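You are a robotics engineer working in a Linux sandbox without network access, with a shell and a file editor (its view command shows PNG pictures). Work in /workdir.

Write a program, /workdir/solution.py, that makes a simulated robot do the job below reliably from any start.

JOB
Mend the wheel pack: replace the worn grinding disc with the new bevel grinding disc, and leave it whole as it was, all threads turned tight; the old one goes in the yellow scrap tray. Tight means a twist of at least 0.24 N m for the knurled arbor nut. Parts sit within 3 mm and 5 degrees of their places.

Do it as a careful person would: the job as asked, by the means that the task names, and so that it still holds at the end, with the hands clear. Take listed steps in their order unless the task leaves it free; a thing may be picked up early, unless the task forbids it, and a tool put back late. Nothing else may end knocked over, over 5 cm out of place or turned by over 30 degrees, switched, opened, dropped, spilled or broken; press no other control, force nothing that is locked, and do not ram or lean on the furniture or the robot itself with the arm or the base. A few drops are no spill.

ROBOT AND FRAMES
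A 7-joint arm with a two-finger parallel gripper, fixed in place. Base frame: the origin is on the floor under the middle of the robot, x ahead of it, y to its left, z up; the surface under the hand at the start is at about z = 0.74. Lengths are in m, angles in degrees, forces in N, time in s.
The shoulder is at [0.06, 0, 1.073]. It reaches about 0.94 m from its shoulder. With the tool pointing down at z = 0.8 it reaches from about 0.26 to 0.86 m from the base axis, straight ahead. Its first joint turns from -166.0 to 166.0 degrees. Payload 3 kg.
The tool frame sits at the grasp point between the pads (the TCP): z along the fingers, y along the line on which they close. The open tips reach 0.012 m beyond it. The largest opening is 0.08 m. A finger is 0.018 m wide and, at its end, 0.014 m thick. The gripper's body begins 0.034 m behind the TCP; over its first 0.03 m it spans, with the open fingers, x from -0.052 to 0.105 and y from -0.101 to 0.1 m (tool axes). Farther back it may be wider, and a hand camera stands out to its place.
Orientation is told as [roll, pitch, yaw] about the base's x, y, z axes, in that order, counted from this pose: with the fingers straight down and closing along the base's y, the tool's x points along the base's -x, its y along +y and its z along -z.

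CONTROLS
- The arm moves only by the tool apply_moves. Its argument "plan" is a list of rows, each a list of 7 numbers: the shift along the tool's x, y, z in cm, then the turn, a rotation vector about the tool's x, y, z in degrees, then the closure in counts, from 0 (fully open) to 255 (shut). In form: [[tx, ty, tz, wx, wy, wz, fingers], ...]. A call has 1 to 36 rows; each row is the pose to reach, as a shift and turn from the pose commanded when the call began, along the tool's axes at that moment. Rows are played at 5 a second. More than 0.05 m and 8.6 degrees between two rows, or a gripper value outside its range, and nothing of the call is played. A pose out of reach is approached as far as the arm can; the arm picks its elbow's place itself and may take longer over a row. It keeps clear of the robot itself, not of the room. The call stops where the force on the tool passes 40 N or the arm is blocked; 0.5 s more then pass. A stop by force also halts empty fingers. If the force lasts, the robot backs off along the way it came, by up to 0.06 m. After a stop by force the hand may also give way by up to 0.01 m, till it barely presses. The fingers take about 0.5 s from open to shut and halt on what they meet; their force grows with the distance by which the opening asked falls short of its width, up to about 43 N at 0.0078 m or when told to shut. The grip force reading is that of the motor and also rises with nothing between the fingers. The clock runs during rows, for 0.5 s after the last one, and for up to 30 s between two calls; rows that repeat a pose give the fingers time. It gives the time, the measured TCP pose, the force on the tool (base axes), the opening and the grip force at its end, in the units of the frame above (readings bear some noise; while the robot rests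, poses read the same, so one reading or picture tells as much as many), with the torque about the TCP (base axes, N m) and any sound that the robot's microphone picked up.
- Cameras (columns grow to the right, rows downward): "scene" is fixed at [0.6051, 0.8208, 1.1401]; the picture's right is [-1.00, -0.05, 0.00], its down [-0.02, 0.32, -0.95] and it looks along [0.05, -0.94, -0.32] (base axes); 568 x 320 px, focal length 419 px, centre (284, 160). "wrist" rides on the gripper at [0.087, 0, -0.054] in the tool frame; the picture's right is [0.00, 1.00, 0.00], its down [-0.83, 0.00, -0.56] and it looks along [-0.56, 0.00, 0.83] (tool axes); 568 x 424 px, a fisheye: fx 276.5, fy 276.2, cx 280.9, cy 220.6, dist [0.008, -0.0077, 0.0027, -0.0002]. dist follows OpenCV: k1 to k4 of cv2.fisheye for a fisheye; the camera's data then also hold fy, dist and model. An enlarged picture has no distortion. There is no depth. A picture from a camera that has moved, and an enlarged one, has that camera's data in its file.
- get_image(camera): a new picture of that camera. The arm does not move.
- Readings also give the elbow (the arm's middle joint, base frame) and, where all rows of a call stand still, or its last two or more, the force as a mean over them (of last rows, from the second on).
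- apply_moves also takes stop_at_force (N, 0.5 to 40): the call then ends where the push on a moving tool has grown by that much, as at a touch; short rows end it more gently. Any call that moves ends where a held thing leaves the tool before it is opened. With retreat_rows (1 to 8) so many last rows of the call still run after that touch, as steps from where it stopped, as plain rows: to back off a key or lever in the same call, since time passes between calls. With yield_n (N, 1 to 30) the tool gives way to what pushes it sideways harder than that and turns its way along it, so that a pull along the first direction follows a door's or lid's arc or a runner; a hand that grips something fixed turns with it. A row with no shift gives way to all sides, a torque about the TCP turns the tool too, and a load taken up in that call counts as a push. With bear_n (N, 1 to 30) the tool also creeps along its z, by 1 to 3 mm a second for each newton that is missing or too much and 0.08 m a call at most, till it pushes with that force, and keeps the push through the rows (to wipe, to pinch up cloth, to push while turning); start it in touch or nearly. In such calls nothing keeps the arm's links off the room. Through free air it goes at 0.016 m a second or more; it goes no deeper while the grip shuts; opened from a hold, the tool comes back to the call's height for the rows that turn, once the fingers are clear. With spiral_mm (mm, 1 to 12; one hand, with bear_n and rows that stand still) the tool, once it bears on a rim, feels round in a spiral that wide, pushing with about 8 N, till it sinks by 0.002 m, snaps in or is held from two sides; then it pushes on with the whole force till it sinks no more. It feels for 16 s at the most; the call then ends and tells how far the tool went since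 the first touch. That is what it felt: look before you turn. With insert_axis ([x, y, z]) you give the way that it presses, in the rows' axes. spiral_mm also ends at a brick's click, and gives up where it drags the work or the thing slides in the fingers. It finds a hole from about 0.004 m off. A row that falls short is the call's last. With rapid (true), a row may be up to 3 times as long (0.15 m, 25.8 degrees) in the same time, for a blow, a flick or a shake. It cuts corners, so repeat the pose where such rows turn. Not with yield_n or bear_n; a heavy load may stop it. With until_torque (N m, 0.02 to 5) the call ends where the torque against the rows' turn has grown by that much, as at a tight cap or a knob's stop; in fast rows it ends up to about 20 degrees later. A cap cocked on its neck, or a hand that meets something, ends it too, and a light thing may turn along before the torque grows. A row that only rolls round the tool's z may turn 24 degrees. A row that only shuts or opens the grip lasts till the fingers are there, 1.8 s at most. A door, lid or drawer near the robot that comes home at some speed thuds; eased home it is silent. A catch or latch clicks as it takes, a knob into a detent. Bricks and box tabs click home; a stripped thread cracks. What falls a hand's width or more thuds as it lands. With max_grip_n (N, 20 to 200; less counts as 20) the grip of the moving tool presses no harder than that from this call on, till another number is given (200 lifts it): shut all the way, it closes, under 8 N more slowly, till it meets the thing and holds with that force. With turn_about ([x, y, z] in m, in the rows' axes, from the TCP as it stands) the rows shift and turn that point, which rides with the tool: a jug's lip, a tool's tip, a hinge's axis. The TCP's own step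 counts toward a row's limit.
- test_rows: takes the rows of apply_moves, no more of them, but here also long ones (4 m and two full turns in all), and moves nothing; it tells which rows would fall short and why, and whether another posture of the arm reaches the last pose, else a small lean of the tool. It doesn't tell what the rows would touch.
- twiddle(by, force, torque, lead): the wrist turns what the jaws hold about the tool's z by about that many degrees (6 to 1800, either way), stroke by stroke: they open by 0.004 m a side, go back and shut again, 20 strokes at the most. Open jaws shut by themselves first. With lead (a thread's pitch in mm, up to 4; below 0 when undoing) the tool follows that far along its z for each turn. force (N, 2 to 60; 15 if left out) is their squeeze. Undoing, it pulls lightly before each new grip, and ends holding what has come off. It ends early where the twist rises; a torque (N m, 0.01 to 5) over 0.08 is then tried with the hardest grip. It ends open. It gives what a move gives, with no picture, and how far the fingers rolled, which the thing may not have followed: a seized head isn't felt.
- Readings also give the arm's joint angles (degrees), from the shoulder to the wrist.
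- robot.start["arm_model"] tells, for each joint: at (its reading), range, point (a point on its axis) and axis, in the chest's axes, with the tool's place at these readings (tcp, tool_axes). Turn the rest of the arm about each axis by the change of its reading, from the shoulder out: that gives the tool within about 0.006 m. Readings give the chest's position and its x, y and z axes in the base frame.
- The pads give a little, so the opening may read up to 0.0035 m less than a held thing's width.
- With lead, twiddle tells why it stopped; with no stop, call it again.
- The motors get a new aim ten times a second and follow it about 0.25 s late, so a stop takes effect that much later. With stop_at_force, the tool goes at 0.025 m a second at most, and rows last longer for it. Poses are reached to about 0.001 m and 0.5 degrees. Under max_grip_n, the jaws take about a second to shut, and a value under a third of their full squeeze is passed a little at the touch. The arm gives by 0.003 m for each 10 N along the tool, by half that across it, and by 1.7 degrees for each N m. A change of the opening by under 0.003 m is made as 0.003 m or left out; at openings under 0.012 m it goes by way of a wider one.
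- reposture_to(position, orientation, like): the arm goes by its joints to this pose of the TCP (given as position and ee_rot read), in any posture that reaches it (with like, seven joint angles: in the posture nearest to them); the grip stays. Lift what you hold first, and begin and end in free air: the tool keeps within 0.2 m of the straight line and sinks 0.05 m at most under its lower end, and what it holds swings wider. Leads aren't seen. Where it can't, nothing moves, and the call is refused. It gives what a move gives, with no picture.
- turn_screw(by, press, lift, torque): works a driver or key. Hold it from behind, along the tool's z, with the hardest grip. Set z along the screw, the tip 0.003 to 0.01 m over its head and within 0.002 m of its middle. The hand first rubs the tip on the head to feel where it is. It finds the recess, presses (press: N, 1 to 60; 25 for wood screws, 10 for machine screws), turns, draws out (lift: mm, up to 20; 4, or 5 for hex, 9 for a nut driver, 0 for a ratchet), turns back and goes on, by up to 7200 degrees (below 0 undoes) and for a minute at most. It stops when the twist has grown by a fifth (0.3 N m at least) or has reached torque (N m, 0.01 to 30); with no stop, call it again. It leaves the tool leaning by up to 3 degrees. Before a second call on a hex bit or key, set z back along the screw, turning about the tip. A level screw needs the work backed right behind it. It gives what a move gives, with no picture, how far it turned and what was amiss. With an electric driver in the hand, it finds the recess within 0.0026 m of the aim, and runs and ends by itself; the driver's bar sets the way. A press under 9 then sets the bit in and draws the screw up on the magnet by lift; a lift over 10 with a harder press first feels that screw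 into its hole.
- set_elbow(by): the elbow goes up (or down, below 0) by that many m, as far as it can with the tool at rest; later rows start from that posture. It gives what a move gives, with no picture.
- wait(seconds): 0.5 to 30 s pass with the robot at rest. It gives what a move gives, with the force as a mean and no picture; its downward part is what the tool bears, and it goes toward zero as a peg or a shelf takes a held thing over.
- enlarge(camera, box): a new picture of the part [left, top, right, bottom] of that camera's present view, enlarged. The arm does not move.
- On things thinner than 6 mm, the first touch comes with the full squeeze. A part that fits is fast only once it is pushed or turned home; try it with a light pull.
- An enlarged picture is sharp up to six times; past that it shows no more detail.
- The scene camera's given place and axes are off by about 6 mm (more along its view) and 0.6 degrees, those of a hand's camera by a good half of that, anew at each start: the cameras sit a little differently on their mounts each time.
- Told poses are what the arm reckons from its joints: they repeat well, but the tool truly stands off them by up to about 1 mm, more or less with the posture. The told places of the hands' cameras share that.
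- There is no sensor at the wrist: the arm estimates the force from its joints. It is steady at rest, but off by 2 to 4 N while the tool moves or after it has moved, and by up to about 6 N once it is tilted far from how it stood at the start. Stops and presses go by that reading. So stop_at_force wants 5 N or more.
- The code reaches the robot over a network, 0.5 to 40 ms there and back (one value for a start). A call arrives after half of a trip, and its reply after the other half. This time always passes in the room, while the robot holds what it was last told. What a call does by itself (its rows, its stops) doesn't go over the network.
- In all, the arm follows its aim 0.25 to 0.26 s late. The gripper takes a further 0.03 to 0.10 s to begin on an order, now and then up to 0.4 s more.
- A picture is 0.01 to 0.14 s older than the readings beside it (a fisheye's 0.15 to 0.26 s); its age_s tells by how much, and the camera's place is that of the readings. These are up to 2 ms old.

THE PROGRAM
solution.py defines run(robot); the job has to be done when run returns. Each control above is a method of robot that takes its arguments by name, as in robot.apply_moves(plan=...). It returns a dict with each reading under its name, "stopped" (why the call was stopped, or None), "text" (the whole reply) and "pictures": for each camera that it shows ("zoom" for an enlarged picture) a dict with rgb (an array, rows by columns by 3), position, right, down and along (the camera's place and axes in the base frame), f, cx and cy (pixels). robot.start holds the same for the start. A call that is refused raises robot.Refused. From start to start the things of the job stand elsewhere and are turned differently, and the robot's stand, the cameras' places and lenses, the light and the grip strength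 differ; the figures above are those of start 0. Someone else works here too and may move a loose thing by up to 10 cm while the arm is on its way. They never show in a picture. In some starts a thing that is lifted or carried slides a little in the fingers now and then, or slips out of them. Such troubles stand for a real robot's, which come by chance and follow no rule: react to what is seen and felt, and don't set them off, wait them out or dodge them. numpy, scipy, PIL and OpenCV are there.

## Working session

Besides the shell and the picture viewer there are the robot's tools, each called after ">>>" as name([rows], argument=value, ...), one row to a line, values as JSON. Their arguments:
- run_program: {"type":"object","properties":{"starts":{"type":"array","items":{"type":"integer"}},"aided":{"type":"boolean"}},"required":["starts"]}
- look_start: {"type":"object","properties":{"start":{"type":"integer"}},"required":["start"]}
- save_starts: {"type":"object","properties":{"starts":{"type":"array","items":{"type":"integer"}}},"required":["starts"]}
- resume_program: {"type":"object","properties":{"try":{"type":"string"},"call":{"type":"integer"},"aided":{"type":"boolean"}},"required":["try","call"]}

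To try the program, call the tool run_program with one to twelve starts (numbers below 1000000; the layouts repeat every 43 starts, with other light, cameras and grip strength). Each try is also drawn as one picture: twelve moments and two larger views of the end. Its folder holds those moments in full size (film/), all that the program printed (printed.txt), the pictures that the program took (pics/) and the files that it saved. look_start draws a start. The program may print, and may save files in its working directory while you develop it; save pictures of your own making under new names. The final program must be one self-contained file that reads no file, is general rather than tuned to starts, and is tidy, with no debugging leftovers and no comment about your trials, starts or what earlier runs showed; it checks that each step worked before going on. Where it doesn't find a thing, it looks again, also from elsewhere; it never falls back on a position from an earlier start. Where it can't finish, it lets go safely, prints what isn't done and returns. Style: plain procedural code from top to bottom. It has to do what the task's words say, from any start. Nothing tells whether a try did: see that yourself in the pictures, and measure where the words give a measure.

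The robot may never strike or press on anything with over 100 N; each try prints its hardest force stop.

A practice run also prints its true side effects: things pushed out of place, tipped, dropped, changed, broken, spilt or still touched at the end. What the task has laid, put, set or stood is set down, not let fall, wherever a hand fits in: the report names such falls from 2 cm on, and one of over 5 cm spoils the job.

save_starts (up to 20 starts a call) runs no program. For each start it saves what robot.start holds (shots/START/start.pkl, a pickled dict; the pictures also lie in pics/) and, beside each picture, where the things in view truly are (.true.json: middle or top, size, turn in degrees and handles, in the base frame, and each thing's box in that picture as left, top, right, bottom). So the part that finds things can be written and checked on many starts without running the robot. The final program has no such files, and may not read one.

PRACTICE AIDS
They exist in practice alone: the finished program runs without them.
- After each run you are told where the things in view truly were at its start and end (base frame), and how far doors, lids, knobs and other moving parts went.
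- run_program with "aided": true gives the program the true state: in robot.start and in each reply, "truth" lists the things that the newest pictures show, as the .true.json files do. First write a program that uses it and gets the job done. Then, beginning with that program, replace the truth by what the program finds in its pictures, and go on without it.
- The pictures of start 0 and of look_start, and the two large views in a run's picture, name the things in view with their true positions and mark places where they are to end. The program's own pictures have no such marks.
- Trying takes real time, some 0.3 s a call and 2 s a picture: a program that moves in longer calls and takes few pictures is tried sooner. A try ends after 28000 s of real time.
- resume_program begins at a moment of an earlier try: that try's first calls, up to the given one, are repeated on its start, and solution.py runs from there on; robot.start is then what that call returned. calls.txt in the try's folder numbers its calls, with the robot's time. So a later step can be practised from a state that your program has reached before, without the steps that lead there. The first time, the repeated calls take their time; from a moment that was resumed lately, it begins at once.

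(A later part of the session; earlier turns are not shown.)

>>> run_program(starts=[101,106])

```text
start 101: the program ran to its end; ended at 652 s after 274 calls; force stops 0; side effects: none; picture: runs/044_start101/film.png
truly, at the start (base frame, m): grinding arbor middle [0.287, 0.428, 0.822], turned -52.0 degrees; flat grinding disc middle [0.287, 0.428, 0.804], turned -52.0 degrees; red spacer middle [0.287, 0.428, 0.817], turned -52.0 degrees; conical grinding disc middle [0.287, 0.428, 0.834], turned -52.0 degrees; bevel grinding disc middle [0.488, 0.499, 0.758], turned 141.0 degrees; clamp flange middle [0.287, 0.428, 0.882], turned -52.0 degrees; knurled arbor nut middle [0.287, 0.428, 0.896], turned -52.0 degrees; worn grinding disc middle [0.287, 0.428, 0.869], turned -52.0 degrees; yellow scrap tray top [0.223, 0.642, 0.744], turned -22.0 degrees; scrap tray middle [0.223, 0.642, 0.754], turned -22.0 degrees
truly, at the end (base frame, m): grinding arbor middle [0.287, 0.428, 0.822], turned -53.0 degrees; flat grinding disc middle [0.287, 0.428, 0.804], turned -59.0 degrees; red spacer middle [0.287, 0.428, 0.817], turned -61.0 degrees; conical grinding disc middle [0.287, 0.428, 0.834], turned -63.0 degrees; bevel grinding disc middle [0.287, 0.429, 0.869], turned 139.0 degrees; clamp flange middle [0.287, 0.428, 0.882], turned -67.0 degrees; knurled arbor nut middle [0.287, 0.428, 0.896], turned -41.0 degrees; worn grinding disc middle [0.226, 0.643, 0.751], turned -12.0 degrees; yellow scrap tray top [0.224, 0.643, 0.744], turned -22.0 degrees
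The nut is tight: 0.46 N m.
The wheel pack is mended.
sim time 652.2 calls 274

start 106: the program ran to its end; ended at 612 s after 292 calls; force stops 0; side effects: none; picture: runs/044_start106/film.png
truly, at the start (base frame, m): grinding arbor middle [0.463, 0.584, 0.822], turned -43.0 degrees; blue spacer middle [0.463, 0.584, 0.792], turned -43.0 degrees; flat grinding disc middle [0.463, 0.584, 0.804], turned -43.0 degrees; red spacer middle [0.463, 0.584, 0.817], turned -43.0 degrees; conical grinding disc middle [0.463, 0.584, 0.834], turned -43.0 degrees; purple spacer middle [0.463, 0.584, 0.853], turned -43.0 degrees; bevel grinding disc middle [0.515, 0.399, 0.747], turned 56.0 degrees; clamp flange middle [0.463, 0.584, 0.882], turned -43.0 degrees; knurled arbor nut middle [0.463, 0.584, 0.896], turned -43.0 degrees; worn grinding disc middle [0.463, 0.584, 0.869], turned -43.0 degrees; yellow scrap tray top [0.312, 0.668, 0.744], turned -28.0 degrees
truly, at the end (base frame, m): grinding arbor middle [0.463, 0.583, 0.822], turned -44.0 degrees; blue spacer middle [0.463, 0.583, 0.792], turned -47.0 degrees; flat grinding disc middle [0.463, 0.583, 0.804], turned -49.0 degrees; red spacer middle [0.463, 0.583, 0.817], turned -51.0 degrees; conical grinding disc middle [0.463, 0.583, 0.834], turned -53.0 degrees; purple spacer middle [0.463, 0.583, 0.853], turned -55.0 degrees; bevel grinding disc middle [0.463, 0.583, 0.869], turned 56.0 degrees; clamp flange middle [0.463, 0.583, 0.882], turned -62.0 degrees; knurled arbor nut middle [0.463, 0.583, 0.896], turned 157.0 degrees; worn grinding disc middle [0.315, 0.669, 0.751], turned 3.0 degrees; yellow scrap tray top [0.312, 0.668, 0.744], turned -28.0 degrees; scrap tray middle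 [0.312, 0.668, 0.754], turned -28.0 degrees
Setback: the clamp flange slipped out of the fingers.
Setback: the worn disc slipped out of the fingers.
The nut is tight: 0.54 N m.
The wheel pack is mended.
sim time 611.7 calls 292
```

>>> run_program(starts=[112,113,114,115,116,117,118,119,120,121,122,123])

```text
start 112: the program ran to its end; ended at 582 s after 262 calls; force stops 0; side effects: none; picture: runs/045_start112/film.png
truly, at the start (base frame, m): grinding arbor middle [0.486, 0.563, 0.822], turned -2.0 degrees; flat grinding disc middle [0.486, 0.563, 0.804], turned -2.0 degrees; red spacer middle [0.486, 0.563, 0.817], turned -2.0 degrees; conical grinding disc middle [0.486, 0.563, 0.834], turned -2.0 degrees; bevel grinding disc middle [0.579, 0.422, 0.752], turned 153.0 degrees; clamp flange middle [0.486, 0.563, 0.882], turned -2.0 degrees; knurled arbor nut middle [0.486, 0.563, 0.896], turned -2.0 degrees; worn grinding disc middle [0.486, 0.563, 0.869], turned -2.0 degrees; yellow scrap tray top [0.32, 0.695, 0.744], turned -60.0 degrees; scrap tray middle [0.32, 0.695, 0.754], turned -60.0 degrees
truly, at the end (base frame, m): grinding arbor middle [0.486, 0.563, 0.822], turned -2.0 degrees; flat grinding disc middle [0.486, 0.564, 0.804], turned -8.0 degrees; red spacer middle [0.486, 0.564, 0.817], turned -9.0 degrees; conical grinding disc middle [0.486, 0.564, 0.834], turned -11.0 degrees; purple spacer middle [0.486, 0.563, 0.853], turned -13.0 degrees; bevel grinding disc middle [0.486, 0.564, 0.869], turned 174.0 degrees; clamp flange middle [0.486, 0.564, 0.882], turned -16.0 degrees; knurled arbor nut middle [0.486, 0.563, 0.896], turned -175.0 degrees; worn grinding disc middle [0.322, 0.694, 0.751], turned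 11.0 degrees; yellow scrap tray top [0.319, 0.697, 0.744], turned -61.0 degrees; scrap tray middle [0.319, 0.697, 0.754], turned -61.0 degrees
The nut is tight: 0.45 N m.
The wheel pack is mended.
sim time 582.0 calls 262

start 113: the program ran to its end; ended at 578 s after 268 calls; force stops 0; side effects: none; picture: runs/045_start113/film.png
truly, at the start (base frame, m): grinding arbor middle [0.41, 0.508, 0.822], turned -107.0 degrees; blue spacer middle [0.41, 0.508, 0.792], turned -107.0 degrees; flat grinding disc middle [0.41, 0.508, 0.804], turned -107.0 degrees; red spacer middle [0.41, 0.508, 0.817], turned -107.0 degrees; conical grinding disc middle [0.41, 0.508, 0.834], turned -107.0 degrees; purple spacer middle [0.41, 0.508, 0.853], turned -107.0 degrees; bevel grinding disc middle [0.596, 0.396, 0.755], turned -170.0 degrees; clamp flange middle [0.41, 0.508, 0.882], turned -107.0 degrees; knurled arbor nut middle [0.41, 0.508, 0.896], turned -107.0 degrees; worn grinding disc middle [0.41, 0.508, 0.869], turned -107.0 degrees; yellow scrap tray top [0.307, 0.732, 0.744], turned -41.0 degrees
truly, at the end (base frame, m): grinding arbor middle [0.41, 0.508, 0.822], turned -107.0 degrees; blue spacer middle [0.41, 0.508, 0.792], turned -110.0 degrees; flat grinding disc middle [0.41, 0.508, 0.804], turned -111.0 degrees; red spacer middle [0.41, 0.508, 0.817], turned -113.0 degrees; conical grinding disc middle [0.41, 0.508, 0.834], turned -114.0 degrees; purple spacer middle [0.41, 0.508, 0.853], turned -116.0 degrees; bevel grinding disc middle [0.411, 0.508, 0.869], turned -160.0 degrees; clamp flange middle [0.41, 0.508, 0.882], turned -119.0 degrees; knurled arbor nut middle [0.41, 0.508, 0.896], turned -87.0 degrees; worn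 grinding disc middle [0.308, 0.731, 0.751], turned -74.0 degrees; yellow scrap tray top [0.307, 0.733, 0.744], turned -41.0 degrees
The nut is tight: 0.44 N m.
The wheel pack is mended.
sim time 578.1 calls 268

start 114: the program ran to its end; ended at 700 s after 344 calls; force stops 0; side effects: none; picture: runs/045_start114/film.png
truly, at the start (base frame, m): grinding arbor middle [0.348, 0.598, 0.822], turned -59.0 degrees; flat grinding disc middle [0.348, 0.598, 0.804], turned -59.0 degrees; red spacer middle [0.348, 0.598, 0.817], turned -59.0 degrees; conical grinding disc middle [0.348, 0.598, 0.834], turned -59.0 degrees; purple spacer middle [0.348, 0.598, 0.853], turned -59.0 degrees; bevel grinding disc middle [0.479, 0.721, 0.747], turned 1.0 degrees; clamp flange middle [0.348, 0.598, 0.882], turned -59.0 degrees; knurled arbor nut middle [0.348, 0.598, 0.896], turned -59.0 degrees; worn grinding disc middle [0.348, 0.598, 0.869], turned -59.0 degrees; yellow scrap tray top [0.215, 0.749, 0.744], turned -26.0 degrees
truly, at the end (base frame, m): grinding arbor middle [0.348, 0.598, 0.822], turned -59.0 degrees; flat grinding disc middle [0.348, 0.598, 0.804], turned -67.0 degrees; red spacer middle [0.348, 0.598, 0.817], turned -70.0 degrees; conical grinding disc middle [0.348, 0.598, 0.834], turned -72.0 degrees; purple spacer middle [0.348, 0.598, 0.853], turned -74.0 degrees; bevel grinding disc middle [0.348, 0.598, 0.869], turned 100.0 degrees; clamp flange middle [0.348, 0.598, 0.882], turned -61.0 degrees; knurled arbor nut middle [0.348, 0.598, 0.896], turned 129.0 degrees; worn grinding disc middle [0.216, 0.748, 0.751], turned -27.0 degrees; yellow scrap tray top [0.215, 0.749, 0.744], turned -26.0 degrees
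Setback: the clamp flange slipped out of the fingers.
Setback: the new disc sat askew in the fingers.
The nut is tight: 0.37 N m.
The wheel pack is mended.
sim time 699.5 calls 344

start 115: the program ran to its end; ended at 750 s after 375 calls; force stops 1, the hardest at 40 N; side effects: none; picture: runs/045_start115/film.png
truly, at the start (base frame, m): grinding arbor middle [0.368, 0.594, 0.822], turned -78.0 degrees; flat grinding disc middle [0.368, 0.594, 0.804], turned -78.0 degrees; red spacer middle [0.368, 0.594, 0.817], turned -78.0 degrees; conical grinding disc middle [0.368, 0.594, 0.834], turned -78.0 degrees; bevel grinding disc middle [0.6, 0.556, 0.754], turned -68.0 degrees; clamp flange middle [0.368, 0.594, 0.882], turned -78.0 degrees; knurled arbor nut middle [0.368, 0.594, 0.896], turned -78.0 degrees; worn grinding disc middle [0.368, 0.594, 0.869], turned -78.0 degrees; yellow scrap tray top [0.224, 0.772, 0.744], turned -12.0 degrees
truly, at the end (base frame, m): grinding arbor middle [0.368, 0.595, 0.822], turned -77.0 degrees; flat grinding disc middle [0.368, 0.595, 0.804], turned -83.0 degrees; red spacer middle [0.368, 0.595, 0.817], turned -84.0 degrees; conical grinding disc middle [0.368, 0.595, 0.834], turned -86.0 degrees; bevel grinding disc middle [0.368, 0.595, 0.869], turned -138.0 degrees; clamp flange middle [0.368, 0.595, 0.882], turned -82.0 degrees; knurled arbor nut middle [0.368, 0.595, 0.896], turned 105.0 degrees; worn grinding disc middle [0.225, 0.771, 0.751], turned -96.0 degrees; yellow scrap tray top [0.224, 0.772, 0.744], turned -12.0 degrees
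Setback: the arbor nut slipped out of the fingers.
Setback: the arbor nut slipped out of the fingers.
Setback: the new disc slipped out of the fingers.
Setback: the new disc slipped out of the fingers.
Setback: the clamp flange slipped out of the fingers.
The nut is tight: 0.42 N m.
The wheel pack is mended.
sim time 750.5 calls 375

start 116: the program ran to its end; ended at 626 s after 293 calls; force stops 0; side effects: none; picture: runs/045_start116/film.png
truly, at the start (base frame, m): grinding arbor middle [0.519, 0.47, 0.822], turned -3.0 degrees; blue spacer middle [0.519, 0.47, 0.792], turned -3.0 degrees; flat grinding disc middle [0.519, 0.47, 0.804], turned -3.0 degrees; red spacer middle [0.519, 0.47, 0.817], turned -3.0 degrees; conical grinding disc middle [0.519, 0.47, 0.834], turned -3.0 degrees; purple spacer middle [0.519, 0.47, 0.853], turned -3.0 degrees; bevel grinding disc middle [0.751, 0.506, 0.753], turned 79.0 degrees; clamp flange middle [0.519, 0.47, 0.882], turned -3.0 degrees; knurled arbor nut middle [0.519, 0.47, 0.896], turned -3.0 degrees; worn grinding disc middle [0.519, 0.47, 0.869], turned -3.0 degrees; yellow scrap tray top [0.353, 0.627, 0.744], turned -50.0 degrees
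truly, at the end (base frame, m): grinding arbor middle [0.519, 0.47, 0.822], turned -4.0 degrees; blue spacer middle [0.519, 0.47, 0.792], turned -6.0 degrees; flat grinding disc middle [0.519, 0.47, 0.804], turned -8.0 degrees; red spacer middle [0.519, 0.47, 0.817], turned -10.0 degrees; conical grinding disc middle [0.519, 0.47, 0.834], turned -11.0 degrees; purple spacer middle [0.519, 0.469, 0.853], turned -13.0 degrees; bevel grinding disc middle [0.519, 0.47, 0.869], turned -169.0 degrees; clamp flange middle [0.519, 0.47, 0.882], turned -15.0 degrees; knurled arbor nut middle [0.519, 0.47, 0.896], turned -176.0 degrees; worn grinding disc middle [0.354, 0.627, 0.751], turned 19.0 degrees; yellow scrap tray top [0.352, 0.627, 0.744], turned -51.0 degrees; scrap tray middle [0.352, 0.627, 0.754], turned -51.0 degrees
Setback: the new disc sat askew in the fingers.
The nut is tight: 0.55 N m.
The wheel pack is mended.
sim time 626.0 calls 293

start 117: the program ran to its end; ended at 659 s after 355 calls; force stops 0; side effects: none; picture: runs/045_start117/film.png
truly, at the start (base frame, m): grinding arbor middle [0.539, 0.463, 0.822], turned -63.0 degrees; flat grinding disc middle [0.539, 0.463, 0.804], turned -63.0 degrees; red spacer middle [0.539, 0.463, 0.817], turned -63.0 degrees; conical grinding disc middle [0.539, 0.463, 0.834], turned -63.0 degrees; purple spacer middle [0.539, 0.463, 0.853], turned -63.0 degrees; bevel grinding disc middle [0.604, 0.155, 0.755], turned 125.0 degrees; clamp flange middle [0.539, 0.463, 0.882], turned -63.0 degrees; knurled arbor nut middle [0.539, 0.463, 0.896], turned -63.0 degrees; worn grinding disc middle [0.539, 0.463, 0.869], turned -63.0 degrees; yellow scrap tray top [0.402, 0.628, 0.744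], turned -20.0 degrees
truly, at the end (base frame, m): grinding arbor middle [0.539, 0.463, 0.822], turned -64.0 degrees; flat grinding disc middle [0.539, 0.463, 0.804], turned -71.0 degrees; red spacer middle [0.539, 0.463, 0.817], turned -73.0 degrees; conical grinding disc middle [0.539, 0.463, 0.834], turned -75.0 degrees; purple spacer middle [0.539, 0.463, 0.853], turned -77.0 degrees; bevel grinding disc middle [0.539, 0.463, 0.869], turned 152.0 degrees; clamp flange middle [0.539, 0.463, 0.882], turned -79.0 degrees; knurled arbor nut middle [0.539, 0.463, 0.896], turned -57.0 degrees; worn grinding disc middle [0.4, 0.627, 0.751], turned -63.0 degrees; yellow scrap tray top [0.402, 0.628, 0.744], turned -20.0 degrees; peg board middle [0.658, 0.222, 0.752], turned -7.0 degrees
Setback: the clamp flange sat askew in the fingers.
Setback: the clamp flange sat askew in the fingers.
The nut is tight: 0.48 N m.
The wheel pack is mended.
sim time 659.0 calls 355

start 118: the program ran to its end; ended at 636 s after 291 calls; force stops 0; side effects: none; picture: runs/045_start118/film.png
truly, at the start (base frame, m): grinding arbor middle [0.664, 0.377, 0.822], turned -45.0 degrees; flat grinding disc middle [0.664, 0.377, 0.804], turned -45.0 degrees; red spacer middle [0.664, 0.377, 0.817], turned -45.0 degrees; conical grinding disc middle [0.664, 0.377, 0.834], turned -45.0 degrees; purple spacer middle [0.664, 0.377, 0.853], turned -45.0 degrees; bevel grinding disc middle [0.725, 0.266, 0.747], turned 166.0 degrees; clamp flange middle [0.664, 0.377, 0.882], turned -45.0 degrees; knurled arbor nut middle [0.664, 0.377, 0.896], turned -45.0 degrees; worn grinding disc middle [0.664, 0.377, 0.869], turned -45.0 degrees; yellow scrap tray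 top [0.497, 0.455, 0.744], turned -37.0 degrees
truly, at the end (base frame, m): grinding arbor middle [0.663, 0.377, 0.822], turned -44.0 degrees; flat grinding disc middle [0.663, 0.377, 0.804], turned -52.0 degrees; red spacer middle [0.663, 0.377, 0.817], turned -54.0 degrees; conical grinding disc middle [0.663, 0.377, 0.834], turned -56.0 degrees; purple spacer middle [0.663, 0.377, 0.853], turned -59.0 degrees; bevel grinding disc middle [0.663, 0.377, 0.869], turned 99.0 degrees; clamp flange middle [0.663, 0.377, 0.882], turned -63.0 degrees; knurled arbor nut middle [0.663, 0.377, 0.896], turned 41.0 degrees; worn grinding disc middle [0.496, 0.457, 0.751], turned -61.0 degrees; yellow scrap tray top [0.497, 0.457, 0.744], turned -37.0 degrees; scrap tray middle [0.497, 0.457, 0.754], turned -37.0 degrees; blue sealing cap middle [0.793, 0.334, 0.758], turned -55.0 degrees
Setback: the nut does not turn (the twist at the wrist rose to the torque asked for).
The nut is tight: 0.56 N m.
The wheel pack is mended.
sim time 635.6 calls 291

start 119: the program ran to its end; ended at 793 s after 442 calls; force stops 0; side effects: none; picture: runs/045_start119/film.png
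truly, at the start (base frame, m): grinding arbor middle [0.517, 0.577, 0.822], turned -49.0 degrees; flat grinding disc middle [0.517, 0.577, 0.804], turned -49.0 degrees; red spacer middle [0.517, 0.577, 0.817], turned -49.0 degrees; conical grinding disc middle [0.517, 0.577, 0.834], turned -49.0 degrees; purple spacer middle [0.517, 0.577, 0.853], turned -49.0 degrees; bevel grinding disc middle [0.608, 0.368, 0.747], turned 60.0 degrees; clamp flange middle [0.517, 0.577, 0.882], turned -49.0 degrees; knurled arbor nut middle [0.517, 0.577, 0.896], turned -49.0 degrees; worn grinding disc middle [0.517, 0.577, 0.869], turned -49.0 degrees; yellow scrap tray top [0.308, 0.746, 0.744], turned -36.0 degrees
truly, at the end (base frame, m): grinding arbor middle [0.516, 0.577, 0.822], turned -53.0 degrees; flat grinding disc middle [0.515, 0.577, 0.804], turned -64.0 degrees; red spacer middle [0.515, 0.577, 0.817], turned -67.0 degrees; conical grinding disc middle [0.516, 0.577, 0.834], turned -70.0 degrees; purple spacer middle [0.515, 0.577, 0.853], turned -74.0 degrees; bevel grinding disc middle [0.516, 0.577, 0.869], turned -31.0 degrees; clamp flange middle [0.515, 0.577, 0.882], turned -128.0 degrees; knurled arbor nut middle [0.516, 0.577, 0.896], turned -162.0 degrees; worn grinding disc middle [0.309, 0.746, 0.751], turned -9.0 degrees; yellow scrap tray top [0.308, 0.746, 0.744], turned -36.0 degrees
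Setback: the nut does not turn (the twist at the wrist rose to the torque asked for).
Setback: the arbor nut is no longer where it was.
Setback: the nut is not tight yet.
The nut is tight: 0.67 N m.
The wheel pack is mended.
sim time 793.0 calls 442

start 120: the program ran to its end; ended at 581 s after 280 calls; force stops 0; side effects: none; picture: runs/045_start120/film.png
truly, at the start (base frame, m): grinding arbor middle [0.557, 0.531, 0.822], turned -60.0 degrees; flat grinding disc middle [0.557, 0.531, 0.804], turned -60.0 degrees; red spacer middle [0.557, 0.531, 0.817], turned -60.0 degrees; conical grinding disc middle [0.557, 0.531, 0.834], turned -60.0 degrees; purple spacer middle [0.557, 0.531, 0.853], turned -60.0 degrees; bevel grinding disc middle [0.642, 0.335, 0.755], turned 146.0 degrees; clamp flange middle [0.557, 0.531, 0.882], turned -60.0 degrees; knurled arbor nut middle [0.557, 0.531, 0.896], turned -60.0 degrees; worn grinding disc middle [0.557, 0.531, 0.869], turned -60.0 degrees; yellow scrap tray top [0.449, 0.741, 0.744], turned -12.0 degrees
truly, at the end (base frame, m): grinding arbor middle [0.557, 0.531, 0.822], turned -60.0 degrees; flat grinding disc middle [0.557, 0.531, 0.804], turned -67.0 degrees; red spacer middle [0.557, 0.531, 0.817], turned -70.0 degrees; conical grinding disc middle [0.557, 0.531, 0.834], turned -72.0 degrees; purple spacer middle [0.557, 0.531, 0.853], turned -74.0 degrees; bevel grinding disc middle [0.557, 0.531, 0.869], turned 136.0 degrees; clamp flange middle [0.557, 0.531, 0.882], turned -77.0 degrees; knurled arbor nut middle [0.557, 0.531, 0.896], turned -63.0 degrees; worn grinding disc middle [0.457, 0.737, 0.751], turned -54.0 degrees; yellow scrap tray top [0.449, 0.741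, 0.744], turned -12.0 degrees; peg board middle [0.666, 0.3, 0.752], turned -46.0 degrees
The nut is tight: 0.47 N m.
The wheel pack is mended.
sim time 581.1 calls 280

start 121: the program ran to its end; ended at 568 s after 318 calls; force stops 0; side effects: none; picture: runs/045_start121/film.png
truly, at the start (base frame, m): grinding arbor middle [0.535, 0.529, 0.822], turned -45.0 degrees; flat grinding disc middle [0.535, 0.529, 0.804], turned -45.0 degrees; red spacer middle [0.535, 0.529, 0.817], turned -45.0 degrees; conical grinding disc middle [0.535, 0.529, 0.834], turned -45.0 degrees; purple spacer middle [0.535, 0.529, 0.853], turned -45.0 degrees; bevel grinding disc middle [0.394, 0.565, 0.747], turned -4.0 degrees; clamp flange middle [0.535, 0.529, 0.882], turned -45.0 degrees; knurled arbor nut middle [0.535, 0.529, 0.896], turned -45.0 degrees; worn grinding disc middle [0.535, 0.529, 0.869], turned -45.0 degrees; yellow scrap tray top [0.258, 0.684, 0.744], turned -13.0 degrees
truly, at the end (base frame, m): grinding arbor middle [0.535, 0.529, 0.822], turned -45.0 degrees; flat grinding disc middle [0.535, 0.529, 0.804], turned -45.0 degrees; red spacer middle [0.535, 0.529, 0.817], turned -45.0 degrees; conical grinding disc middle [0.535, 0.529, 0.834], turned -45.0 degrees; purple spacer middle [0.535, 0.529, 0.853], turned -45.0 degrees; bevel grinding disc middle [0.535, 0.529, 0.869], turned 15.0 degrees; clamp flange middle [0.535, 0.529, 0.882], turned -51.0 degrees; knurled arbor nut middle [0.38, 0.267, 0.748], turned -53.0 degrees; worn grinding disc middle [0.259, 0.684, 0.751], turned -51.0 degrees; yellow scrap tray top [0.258, 0.684, 0.744], turned -13.0 degrees; peg board middle [0.673, 0.371, 0.752], turned -45.0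 degrees; blue sealing cap middle [0.617, 0.581, 0.758], turned -55.0 degrees; scrap tray middle [0.258, 0.684, 0.754], turned -13.0 degrees
Setback: the clamp flange is no longer where it was.
Setback: the arbor nut slipped out of the fingers.
Setback: the arbor nut slipped out of the fingers.
Setback: the arbor nut slipped out of the fingers.
Setback: the arbor nut slipped out of the fingers.
Not done: screw the nut on; tighten the nut; check the result.
sim time 568.4 calls 318

start 122: the program ran to its end; ended at 699 s after 343 calls; force stops 0; side effects: none; picture: runs/045_start122/film.png
truly, at the start (base frame, m): grinding arbor middle [0.537, 0.638, 0.822], turned -76.0 degrees; flat grinding disc middle [0.537, 0.638, 0.804], turned -76.0 degrees; conical grinding disc middle [0.537, 0.638, 0.834], turned -76.0 degrees; bevel grinding disc middle [0.765, 0.378, 0.754], turned 137.0 degrees; knurled arbor nut middle [0.537, 0.638, 0.896], turned -76.0 degrees; worn grinding disc middle [0.537, 0.638, 0.869], turned -76.0 degrees; yellow scrap tray top [0.338, 0.741, 0.744], turned -21.0 degrees
truly, at the end (base frame, m): grinding arbor middle [0.537, 0.638, 0.822], turned -76.0 degrees; flat grinding disc middle [0.537, 0.638, 0.804], turned -84.0 degrees; red spacer middle [0.537, 0.638, 0.817], turned -86.0 degrees; conical grinding disc middle [0.537, 0.638, 0.834], turned -88.0 degrees; purple spacer middle [0.537, 0.638, 0.853], turned -90.0 degrees; bevel grinding disc middle [0.537, 0.638, 0.869], turned -129.0 degrees; clamp flange middle [0.537, 0.638, 0.882], turned -101.0 degrees; knurled arbor nut middle [0.537, 0.638, 0.896], turned 101.0 degrees; worn grinding disc middle [0.334, 0.731, 0.751], turned -32.0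 degrees; yellow scrap tray top [0.337, 0.74, 0.744], turned -21.0 degrees; scrap tray middle [0.337, 0.74, 0.754], turned -21.0 degrees
Setback: the new disc slipped out of the fingers.
Setback: the new disc sat askew in the fingers.
Setback: the arbor nut slipped out of the fingers.
The nut is tight: 0.37 N m.
The wheel pack is mended.
sim time 699.0 calls 343

start 123: the program ran to its end; ended at 619 s after 284 calls; force stops 0; side effects: none; picture: runs/045_start123/film.png
truly, at the start (base frame, m): grinding arbor middle [0.524, 0.519, 0.822], turned -33.0 degrees; flat grinding disc middle [0.524, 0.519, 0.804], turned -33.0 degrees; red spacer middle [0.524, 0.519, 0.817], turned -33.0 degrees; conical grinding disc middle [0.524, 0.519, 0.834], turned -33.0 degrees; purple spacer middle [0.524, 0.519, 0.853], turned -33.0 degrees; bevel grinding disc middle [0.622, 0.383, 0.753], turned -121.0 degrees; clamp flange middle [0.524, 0.519, 0.882], turned -33.0 degrees; knurled arbor nut middle [0.524, 0.519, 0.896], turned -33.0 degrees; worn grinding disc middle [0.524, 0.519, 0.869], turned -33.0 degrees; yellow scrap tray top [0.38, 0.669, 0.744], turned -27.0 degrees; peg board middle [0.658, 0.263, 0.752], turned -63.0 degrees
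truly, at the end (base frame, m): grinding arbor middle [0.524, 0.519, 0.822], turned -33.0 degrees; flat grinding disc middle [0.524, 0.519, 0.804], turned -39.0 degrees; red spacer middle [0.524, 0.519, 0.817], turned -40.0 degrees; conical grinding disc middle [0.524, 0.519, 0.834], turned -42.0 degrees; purple spacer middle [0.524, 0.519, 0.853], turned -44.0 degrees; bevel grinding disc middle [0.524, 0.519, 0.869], turned -179.0 degrees; clamp flange middle [0.524, 0.519, 0.882], turned -42.0 degrees; knurled arbor nut middle [0.524, 0.519, 0.896], turned 149.0 degrees; worn grinding disc middle [0.38, 0.669, 0.751], turned 96.0 degrees; yellow scrap tray top [0.38, 0.669, 0.744], turned -27.0 degrees; peg board middle [0.658, 0.263, 0.752], turned -63.0 degrees; scrap tray middle [0.38, 0.669, 0.754], turned -27.0 degrees
Setback: the worn disc slipped out of the fingers.
The nut is tight: 0.43 N m.
The wheel pack is mended.
sim time 619.1 calls 284
```

```bash
cd /workdir && awk '/STEP screw_on/,0' runs/045_start121/log.txt | grep -v -E "test_rows|match_sides|get_image|enlarge" | sed -E 's/ j \[[^]]*\] e-?[0-9.]+//' | cut -c1-210 | head -120
```

```text
STEP screw_on [] call 193
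STEP pick_up ['arbor nut'] call 193
    194 t388 mv1 g108  [0.5348, 0.5294, 0.9452] [0.3, -0.2, 48.3] F [0.9, 0.4, -0.4] Tz -0.28 o 0.0447  
    195 t390 mv5 g108  [0.4257, 0.3983, 0.9446] [0.1, 0.1, 47.8] F [1.5, -0.1, 0.3] Tz -0.21 o 0.0447  
  > likely_spots [[0.425, 0.395, 0.754], [0.531, 0.535, 0.754], [0.493, 0.471, 0.754], [0.605, 0.565, 0.754]] 0.1s
  > locate ('arbor nut', [0.4244, 0.3979, 0.7412], 'tilt 1.4 share 0.80', 'tint', True) 0.2s
  > plan_grip ([0.4244, 0.398, 0.7549], 'spin -0 lean 0') 0.0s
    201 t394 mv5 g108  [0.4249, 0.3985, 0.8151] [-0.3, -0.2, 47.3] F [1.1, -0.2, -0.7] Tz -0.12 o 0.0447  
  > locate ('arbor nut', [0.4249, 0.3988, 0.7403], 'tilt 0.6 share 0.97', 'tint', True) 0.1s
    204 t396 mv2 g108  [0.4252, 0.3984, 0.7796] [0.1, 0.3, 47.3] F [0.2, -0.4, 0.0] Tz -0.05 o 0.0447  
    205 t398 mv7 g108 7 [0.4253, 0.3996, 0.7544] [0.1, -0.1, 47.6] F [0.1, 0.6, 0.6] Tz -0.02 o 0.0447  
    206 t398 mv1 g255  [0.4252, 0.3997, 0.7545] [0.1, -0.1, 47.6] F [0.0, 0.6, 0.6] Tz -0.05 o 0.0325  
    207 t400 mv4 g255  [0.4249, 0.3993, 0.8039] [0.1, -0.1, 47.6] F [1.8, -0.4, -1.3] Tz -0.3 o 0.0325  
  > locate ('arbor nut', [0.4247, 0.399, 0.7904], 'tilt 0.0 share 0.97', 'tint', True) 0.1s
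  > sight ([0.5, -0.1, 14.2], [-0.1, 0.1]) 0.1s
  > measure_hold ([0.0, 0.0, 13.7], [-0.0, -0.0], np.True_) 0.1s
    210 t402 mv5 g255  [0.4246, 0.3992, 0.9259] [0.2, -0.1, 47.6] F [0.7, -0.8, 1.0] Tz -0.12 o 0.0 stopped in row 5: the held thing left the tool; the commanded pose is now the measured one 
PRINT Setback: the arbor nut slipped out of the fingers.
STEP back_off [] call 210
    211 t403 mv1 g226  [0.4246, 0.3992, 0.9261] [0.2, -0.1, 47.6] F [0.4, -0.9, 0.9] Tz -0.16 o 0.01  
    212 t404 mv2 g226  [0.4246, 0.3991, 0.9448] [0.2, -0.1, 47.6] F [0.4, -0.3, -0.6] Tz -0.28 o 0.01  
STEP screw_on [] call 212
STEP pick_up ['arbor nut'] call 212
    213 t405 mv1 g108  [0.4246, 0.3991, 0.9449] [0.2, -0.1, 47.6] F [0.4, -0.2, -0.6] Tz -0.25 o 0.046  
  > likely_spots [[0.499, 0.323, 0.754], [0.531, 0.537, 0.754], [0.505, 0.465, 0.754], [0.607, 0.567, 0.754]] 0.1s
  > locate ('arbor nut', [0.5043, 0.3239, 0.7395], 'tilt 3.5 share 0.85', 'tint', True) 0.2s
  > sight [-0.0, -0.0, -1.0] 0.2s
    218 t409 mv3 g108  [0.504, 0.3235, 0.9445] [0.3, 0.0, 36.4] F [0.8, -0.7, -0.1] Tz -0.17 o 0.046  
  > locate ('arbor nut', [0.5027, 0.3237, 0.7409], 'tilt 1.7 share 0.64', 'tint', True) 2.4s
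  > sight [-0.0, -0.0, -1.0] 2.4s
  > plan_grip ([0.5063, 0.3205, 0.7573], 'spin 100 lean 33') 0.1s
    224 t418 mv20 g108  [0.53, 0.2978, 0.945] [0.1, -33.0, 136.0] F [1.2, 0.1, -1.0] Tz -0.06 o 0.046  
    225 t419 set_elbow {'by': 0.3} [0.5299, 0.298, 0.945] [0.2, -33.0, 135.8] F [1.3, 0.1, -1.2] o 0.046 None None
    226 t421 mv5 g108  [0.531, 0.2979, 0.8081] [0.0, -32.9, 136.0] F [0.9, -3.8, -1.0] Tz -0.06 o 0.046  
  > locate ('arbor nut', [0.5043, 0.3236, 0.7572], 'tilt 179.0 share 0.86', 'tint', True) 0.1s
  > sight [-0.0, -0.0, -1.0] 0.1s
    229 t423 mv2 g108  [0.5177, 0.3115, 0.7787] [0.0, -32.8, 136.4] F [1.6, -1.8, -0.1] Tz -0.16 o 0.046  
    230 t425 mv7 g108 7 [0.5078, 0.3202, 0.7574] [0.0, -32.8, 136.4] F [1.2, -1.1, -1.6] Tz -0.02 o 0.046  
    231 t426 mv1 g255  [0.5079, 0.3201, 0.7572] [0.0, -32.8, 136.1] F [1.8, -2.0, -1.6] Tz -0.14 o 0.0325  
    232 t427 mv4 g255  [0.527, 0.3015, 0.7994] [0.1, -33.2, 136.0] F [-1.1, -1.7, -1.7] Tz -0.39 o 0.0325  
  > measure_hold ([-4.4, -0.0, 3.1], [31.0, 0.0], False) 0.0s
STEP lay_aside ['arbor nut'] call 232
    233 t428 mv5 g255  [0.5267, 0.3008, 0.9451] [0.2, -33.2, 135.9] F [-0.2, -1.5, -0.9] Tz -0.14 o 0.0325  
    234 t430 mv19 g255  [0.4965, 0.3255, 0.9452] [10.0, -22.4, 110.7] F [0.9, -2.2, -0.8] Tz -0.3 o 0.0 stopped in row 6: the held thing left the tool; the commanded pose is now the measured one 
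PRINT Setback: the arbor nut slipped out of the fingers.
STEP back_off [] call 234
    235 t431 mv1 g226  [0.4964, 0.3258, 0.9454] [10.1, -22.4, 110.7] F [0.7, -1.5, -0.7] Tz -0.27 o 0.01  
STEP screw_on [] call 235
STEP pick_up ['arbor nut'] call 235
    236 t432 mv1 g108  [0.4964, 0.3258, 0.9454] [10.1, -22.4, 110.7] F [0.7, -1.5, -0.7] Tz -0.29 o 0.046  
    237 t435 mv16 g108  [0.4963, 0.3252, 0.9448] [-0.1, -0.1, 36.5] F [0.1, 0.4, -1.5] Tz -0.17 o 0.046  
  > likely_spots [[0.485, 0.24, 0.754], [0.527, 0.54, 0.754], [0.541, 0.61, 0.754], [0.529, 0.458, 0.754]] 0.1s
  > locate ('arbor nut', [0.4927, 0.2368, 0.7256], 'tilt 22.5 share 0.71', 'tint', True) 2.3s
  > sight [-0.37, -0.11, 0.92] 2.3s
  > locate ('arbor nut', [0.5417, 0.5489, 0.7153], 'tilt 31.4 share 0.47', 'tint', True) 2.3s
  > sight none 2.4s
  > locate ('arbor nut', [0.5448, 0.6005, 0.761], 'tilt 90.3 share 0.53', 'tint', True) 2.2s
  > sight none 2.2s
  > locate ('arbor nut', [0.5441, 0.4732, 0.7666], 'tilt 91.0 share 0.27', 'tint', True) 2.1s
  > sight none 2.2s
  > locate ('arbor nut', [0.5795, 0.6482, 0.7411], 'tilt 23.4 share 0.65', 'tint', True) 2.4s
  > sight [0.19, 0.35, 0.92] 2.4s
  > locate ('arbor nut', [0.5327, 0.3673, 0.7424], 'tilt 48.1 share 0.27', 'tint', True) 2.3s
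  > sight none 2.3s
    252 t459 mv8 g108  [0.5503, 0.6126, 0.9457] [-0.2, 0.1, 51.7] F [-0.5, -0.8, -1.1] Tz -0.14 o 0.046  
  > locate ('arbor nut', [0.5769, 0.6449, 0.7488], 'tilt 23.4 share 0.00', 'tint', True) 2.4s
  > sight none 2.5s
    257 t466 mv11 g108  [0.3824, 0.2419, 1.0595] [0.0, 0.2, 36.4] F [1.7, -1.3, 0.2] Tz -0.22 o 0.046  
  > likely_spots [[0.481, 0.236, 0.754], [0.519, 0.528, 0.754], [0.527, 0.458, 0.754], [0.541, 0.386, 0.754]] 0.1s
  > locate ('arbor nut', [0.485, 0.2392, 0.7397], 'tilt 3.9 share 0.75', 'tint', True) 1.9s
  > sight [-0.0, -0.0, -1.0] 1.9s
  > locate ('arbor nut', [0.5233, 0.5257, 0.7754], 'tilt 77.0 share 0.58', 'tint', True) 2.4s
  > sight none 2.4s
  > locate ('arbor nut', [0.5428, 0.4568, 0.7652], 'tilt 87.8 share 0.33', 'tint', True) 2.4s
  > sight none 2.4s
  > locate ('arbor nut', [0.539, 0.3706, 0.7583], 'tilt 138.8 share 0.39', 'tint', True) 2.5s
  > sight none 2.5s
  > locate ('arbor nut', [0.3193, 0.6196, 0.7758], 'tilt 96.6 share 0.58', 'tint', True) 2.4s
  > sight none 2.5s
  > locate ('arbor nut', [0.3223, 0.666, 0.7491], 'tilt 94.6 share 0.55', 'tint', True) 2.5s
  > sight none 2.5s
    272 t489 mv4 g108  [0.4856, 0.2401, 0.945] [0.2, -0.1, 29.6] F [0.3, 0.1, -1.4] Tz -0.2 o 0.046  
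  > locate ('arbor nut', [0.484, 0.2389, 0.743], 'tilt 4.3 share 0.75', 'tint', True) 2.6s
  > sight [-0.0, -0.0, -1.0] 2.6s
  > plan_grip ([0.4892, 0.2391, 0.7575], 'spin 150 lean 33') 0.1s
    278 t499 mv22 g108  [0.5154, 0.2389, 0.9456] [13.3, -23.6, 149.2] F [0.8, -0.4, -1.0] Tz -0.1 o 0.046  
    279 t501 mv5 g108  [0.5228, 0.2391, 0.9453] [-0.2, -33.2, 179.2] F [-0.5, -1.0, -0.4] Tz -0.21 o 0.046  
    280 t501 set_elbow {'by': 0.3} [0.5226, 0.2391, 0.9452] [-0.1, -33.2, 179.0] F [-0.4, -1.2, -0.4] o 0.046 None None
    281 t503 mv5 g108  [0.5225, 0.2385, 0.8074] [0.3, -33.0, 179.4] F [0.6, -2.3, 0.0] Tz -0.23 o 0.046  
  > locate ('arbor nut', [0.4858, 0.2393, 0.7573], 'tilt 179.2 share 0.87', 'tint', True) 0.1s
  > sight [-0.0, -0.0, -1.0] 0.1s
    284 t505 mv2 g108  [0.5026, 0.2395, 0.778] [0.2, -32.9, 179.4] F [0.7, -0.6, -0.9] Tz -0.03 o 0.046  
    285 t506 mv1 g108  [0.5035, 0.2387, 0.7782] [-0.6, -33.1, 179.9] F [0.2, -0.9, -0.5] Tz -0.12 o 0.046  
    286 t508 mv7 g108 7 [0.4904, 0.2395, 0.758] [-0.1, -33.0, 179.5] F [0.3, -2.5, -1.1] Tz -0.01 o 0.046  
    287 t509 mv1 g255  [0.4903, 0.2396, 0.7581] [0.4, -33.2, 179.3] F [-0.8, -2.9, 2.5] Tz -0.12 o 0.033  
    288 t510 mv4 g255  [0.5174, 0.2394, 0.7997] [0.2, -33.0, 179.3] F [-1.0, -1.7, -1.6] Tz -0.21 o 0.033  
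  > measure_hold ([-3.7, 0.0, 3.7], [31.4, -0.3], False) 0.0s
STEP lay_aside ['arbor nut'] call 288
    289 t511 mv5 g255  [0.5169, 0.2385, 0.9459] [-0.4, -32.4, 179.6] F [-1.4, -1.3, -0.8] Tz -0.33 o 0.0 stopped in row 5: the held thing left the tool; the commanded pose is now the measured one 
PRINT Setback: the arbor nut slipped out of the fingers.
STEP back_off [] call 289
    290 t512 mv1 g226  [0.5169, 0.2386, 0.9456] [-0.3, -32.6, 179.6] F [-1.3, -1.7, -1.2] Tz -0.25 o 0.01  
STEP screw_on [] call 290
STEP pick_up ['arbor nut'] call 290
    291 t513 mv1 g108  [0.5169, 0.2386, 0.9456] [-0.3, -32.6, 179.6] F [-1.3, -1.8, -1.2] Tz -0.26 o 0.046  
    292 t518 mv22 g108  [0.5164, 0.2385, 0.945] [4.9, 3.0, 55.8] F [-0.6, -1.1, 0.0] Tz -0.21 o 0.046  
    293 t520 mv5 g108  [0.5171, 0.2378, 0.9458] [-0.2, 0.1, 27.4] F [1.5, -1.4, -0.2] Tz -0.17 o 0.046  
  > likely_spots [[0.585, 0.103, 0.754], [0.531, 0.457, 0.754], [0.609, 0.561, 0.754], [0.535, 0.561, 0.754]] 0.1s
  > locate ('arbor nut', [0.5803, 0.1036, 0.7385], 'tilt 2.4 share 0.89', 'tint', True) 0.2s
  > sight [-0.0, -0.0, -1.0] 0.2s
    298 t528 mv4 g108 15 [0.5805, 0.1036, 0.945] [0.2, 0.0, 11.6] F [1.5, 1.2, 1.6] Tz -0.04 o 0.046  
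  > locate ('arbor nut', [0.5798, 0.1051, 0.7551], 'tilt 177.5 share 0.73', 'tint', True) 2.4s
  > sight [-0.0, -0.0, -1.0] 2.5s
  > plan_grip ([0.5835, 0.1034, 0.7568], 'spin 150 lean 33') 0.1s
    304 t538 mv22 g108 15 [0.608, 0.0945, 0.9446] [13.3, -23.5, 130.6] F [-2.2, -0.8, -0.3] Tz -0.05 o 0.046  
    305 t540 mv5 g108 15 [0.6149, 0.093, 0.9452] [0.1, -33.1, 161.6] F [-0.6, -1.6, -0.3] Tz -0.23 o 0.046  
    306 t541 set_elbow {'by': 0.3} [0.6149, 0.0928, 0.9452] [0.1, -33.1, 161.5] F [-0.5, -1.7, -0.4] o 0.046 None None
    307 t547 mv5 g108 15 [0.6144, 0.0935, 0.8064] [0.2, -33.1, 161.5] F [0.2, -1.4, 0.2] Tz -0.02 o 0.046  
  > locate ('arbor nut', [0.5803, 0.1047, 0.7572], 'tilt 179.2 share 0.93', 'tint', True) 0.1s
  > sight [-0.0, -0.0, -1.0] 0.1s
```

```bash
cd /workdir && grep -n -i -E "passed|40|force" runs/045_start115/log.txt | grep -v "^.*mv[0-9]* g[0-9]* [0-9]* \[" | grep -i -E "force on|stopped|40 N|pass" | cut -c1-330 | head; echo; grep -n "PRINT" runs/045_start115/log.txt; cat runs/045_start115/printed.txt | head -20
```

```text
69:PRINT Setback: the arbor nut slipped out of the fingers.
102:PRINT Setback: the arbor nut slipped out of the fingers.
233:PRINT Setback: the new disc slipped out of the fingers.
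259:PRINT Setback: the new disc slipped out of the fingers.
330:PRINT Setback: the clamp flange slipped out of the fingers.
462:PRINT The nut is tight: 0.42 N m.
478:PRINT The wheel pack is mended.
Setback: the arbor nut slipped out of the fingers.
Setback: the arbor nut slipped out of the fingers.
Setback: the new disc slipped out of the fingers.
Setback: the new disc slipped out of the fingers.
Setback: the clamp flange slipped out of the fingers.
The nut is tight: 0.42 N m.
The wheel pack is mended.
sim time 750.5 calls 375
```

```bash
cd /workdir && grep -n -E "stopped|blocked|rose" runs/045_start115/log.txt | sed -E 's/ j \[[^]]*\] e-?[0-9.]+//' | cut -c1-260; echo; head -5 runs/045_start115/calls.txt; grep -n -i -E "force|stop" runs/045_start115/calls.txt | grep -v stop_at_force | head
```

```text
68:    58 t279 mv5 g255  [0.2886, 0.4441, 0.8273] [0.0, 0.4, 62.6] F [0.0, -1.2, 2.8] Tz 0.04 o 0.0 stopped in row 5: the held thing left the tool; the commanded pose is now the measured one 
101:    83 t302 mv1 g255  [0.2882, 0.4438, 0.9452] [-0.1, 0.2, 62.8] F [0.8, -0.3, 0.5] Tz -0.16 o 0.0 stopped in row 1: the held thing left the tool; the commanded pose is now the measured one 
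135:    109 t330 mv15 g255 6 [0.2882, 0.4446, 0.7543] [-0.1, 0.0, 62.8] F [-0.3, -1.2, 5.1] Tz 0.08 o 0.033 stopped in row 15: the force on the tool changed by as much as was asked; the commanded pose now lies on the row's line, as far along as the tool got 
167:    136 t360 mv15 g255 6 [0.2078, 0.4958, 0.7541] [-0.1, 0.1, 73.4] F [0.8, 0.9, 1.6] Tz 0.09 o 0.0356 stopped in row 15: the force on the tool changed by as much as was asked; the commanded pose now lies on the row's line, as far along as the tool got 
200:    162 t391 mv15 g255 6 [0.226, 0.7714, 0.7553] [0.1, 0.1, 45.8] F [-0.3, -0.5, 2.2] Tz 0.17 o 0.0528 stopped in row 15: the force on the tool changed by as much as was asked; the commanded pose now lies on the row's line, as far along as the tool got 
201:    163 t392 mv1 g58  [0.2257, 0.7707, 0.7552] [0.1, 0.1, 45.5] F [-0.9, 0.9, 1.1] Tz -0.01 o 0.0588 stopped in row 1: the force on the tool passed its limit at 40 N (the readings are from after the stop); the commanded pose is now the measured one 
232:    186 t417 mv5 g255  [0.5863, 0.5662, 0.8996] [-8.2, 14.0, 114.8] F [-0.3, 0.6, 1.3] Tz -0.01 o 0.0 stopped in row 4: the held thing left the tool; the commanded pose is now the measured one 
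258:    204 t438 mv4 g255  [0.5812, 0.5756, 0.8078] [-6.1, 7.7, 106.7] F [-0.4, 1.9, -1.3] Tz -0.19 o 0.0039 stopped in row 4: the held thing left the tool; the commanded pose is now the measured one 
299:    232 t472 mv17 g255 8 [0.3687, 0.5957, 0.895] [0.2, 0.0, 62.6] F [0.4, -0.8, -0.2] Tz 0.15 o 0.0525 stopped in row 13: the force on the tool changed by as much as was asked; the commanded pose now lies on the row's line, as far along as the tool got 
300:    233 t479 mv5 g255  [0.3674, 0.5939, 0.8764] [-0.2, -1.6, 63.5] F [-0.1, 1.8, 3.8] Tz 0.05 o 0.0525 stopped in row 5: it sank and bears again, or is held from two sides; the commanded pose is now the measured one 
329:    255 t498 mv5 g255  [0.2081, 0.4949, 0.8765] [0.1, 0.1, 73.2] F [1.3, 1.0, -0.5] Tz -0.09 o 0.0 stopped in row 3: the held thing left the tool; the commanded pose is now the measured one 
367:    282 t526 mv13 g255 8 [0.3682, 0.5956, 0.8894] [-0.3, -0.1, 62.8] F [0.3, 0.7, 2.4] Tz 0.14 o 0.0356 stopped in row 13: the force on the tool changed by as much as was asked; the commanded pose now lies on the row's line, as far along as the tool got 
408:    313 t558 mv5 g255 8 [0.3677, 0.5948, 0.9127] [0.2, -0.1, -117.9] F [1.0, -0.3, 3.0] Tz 0.0 o 0.0325 stopped in row 5: the force on the tool changed by as much as was asked; the commanded pose now lies on the row's line, as far along as the tool got 

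1 1.1 s wait
2 1.1 s get_image
3 3.7 s apply_moves
4 4.7 s wait
5 4.8 s get_image
```

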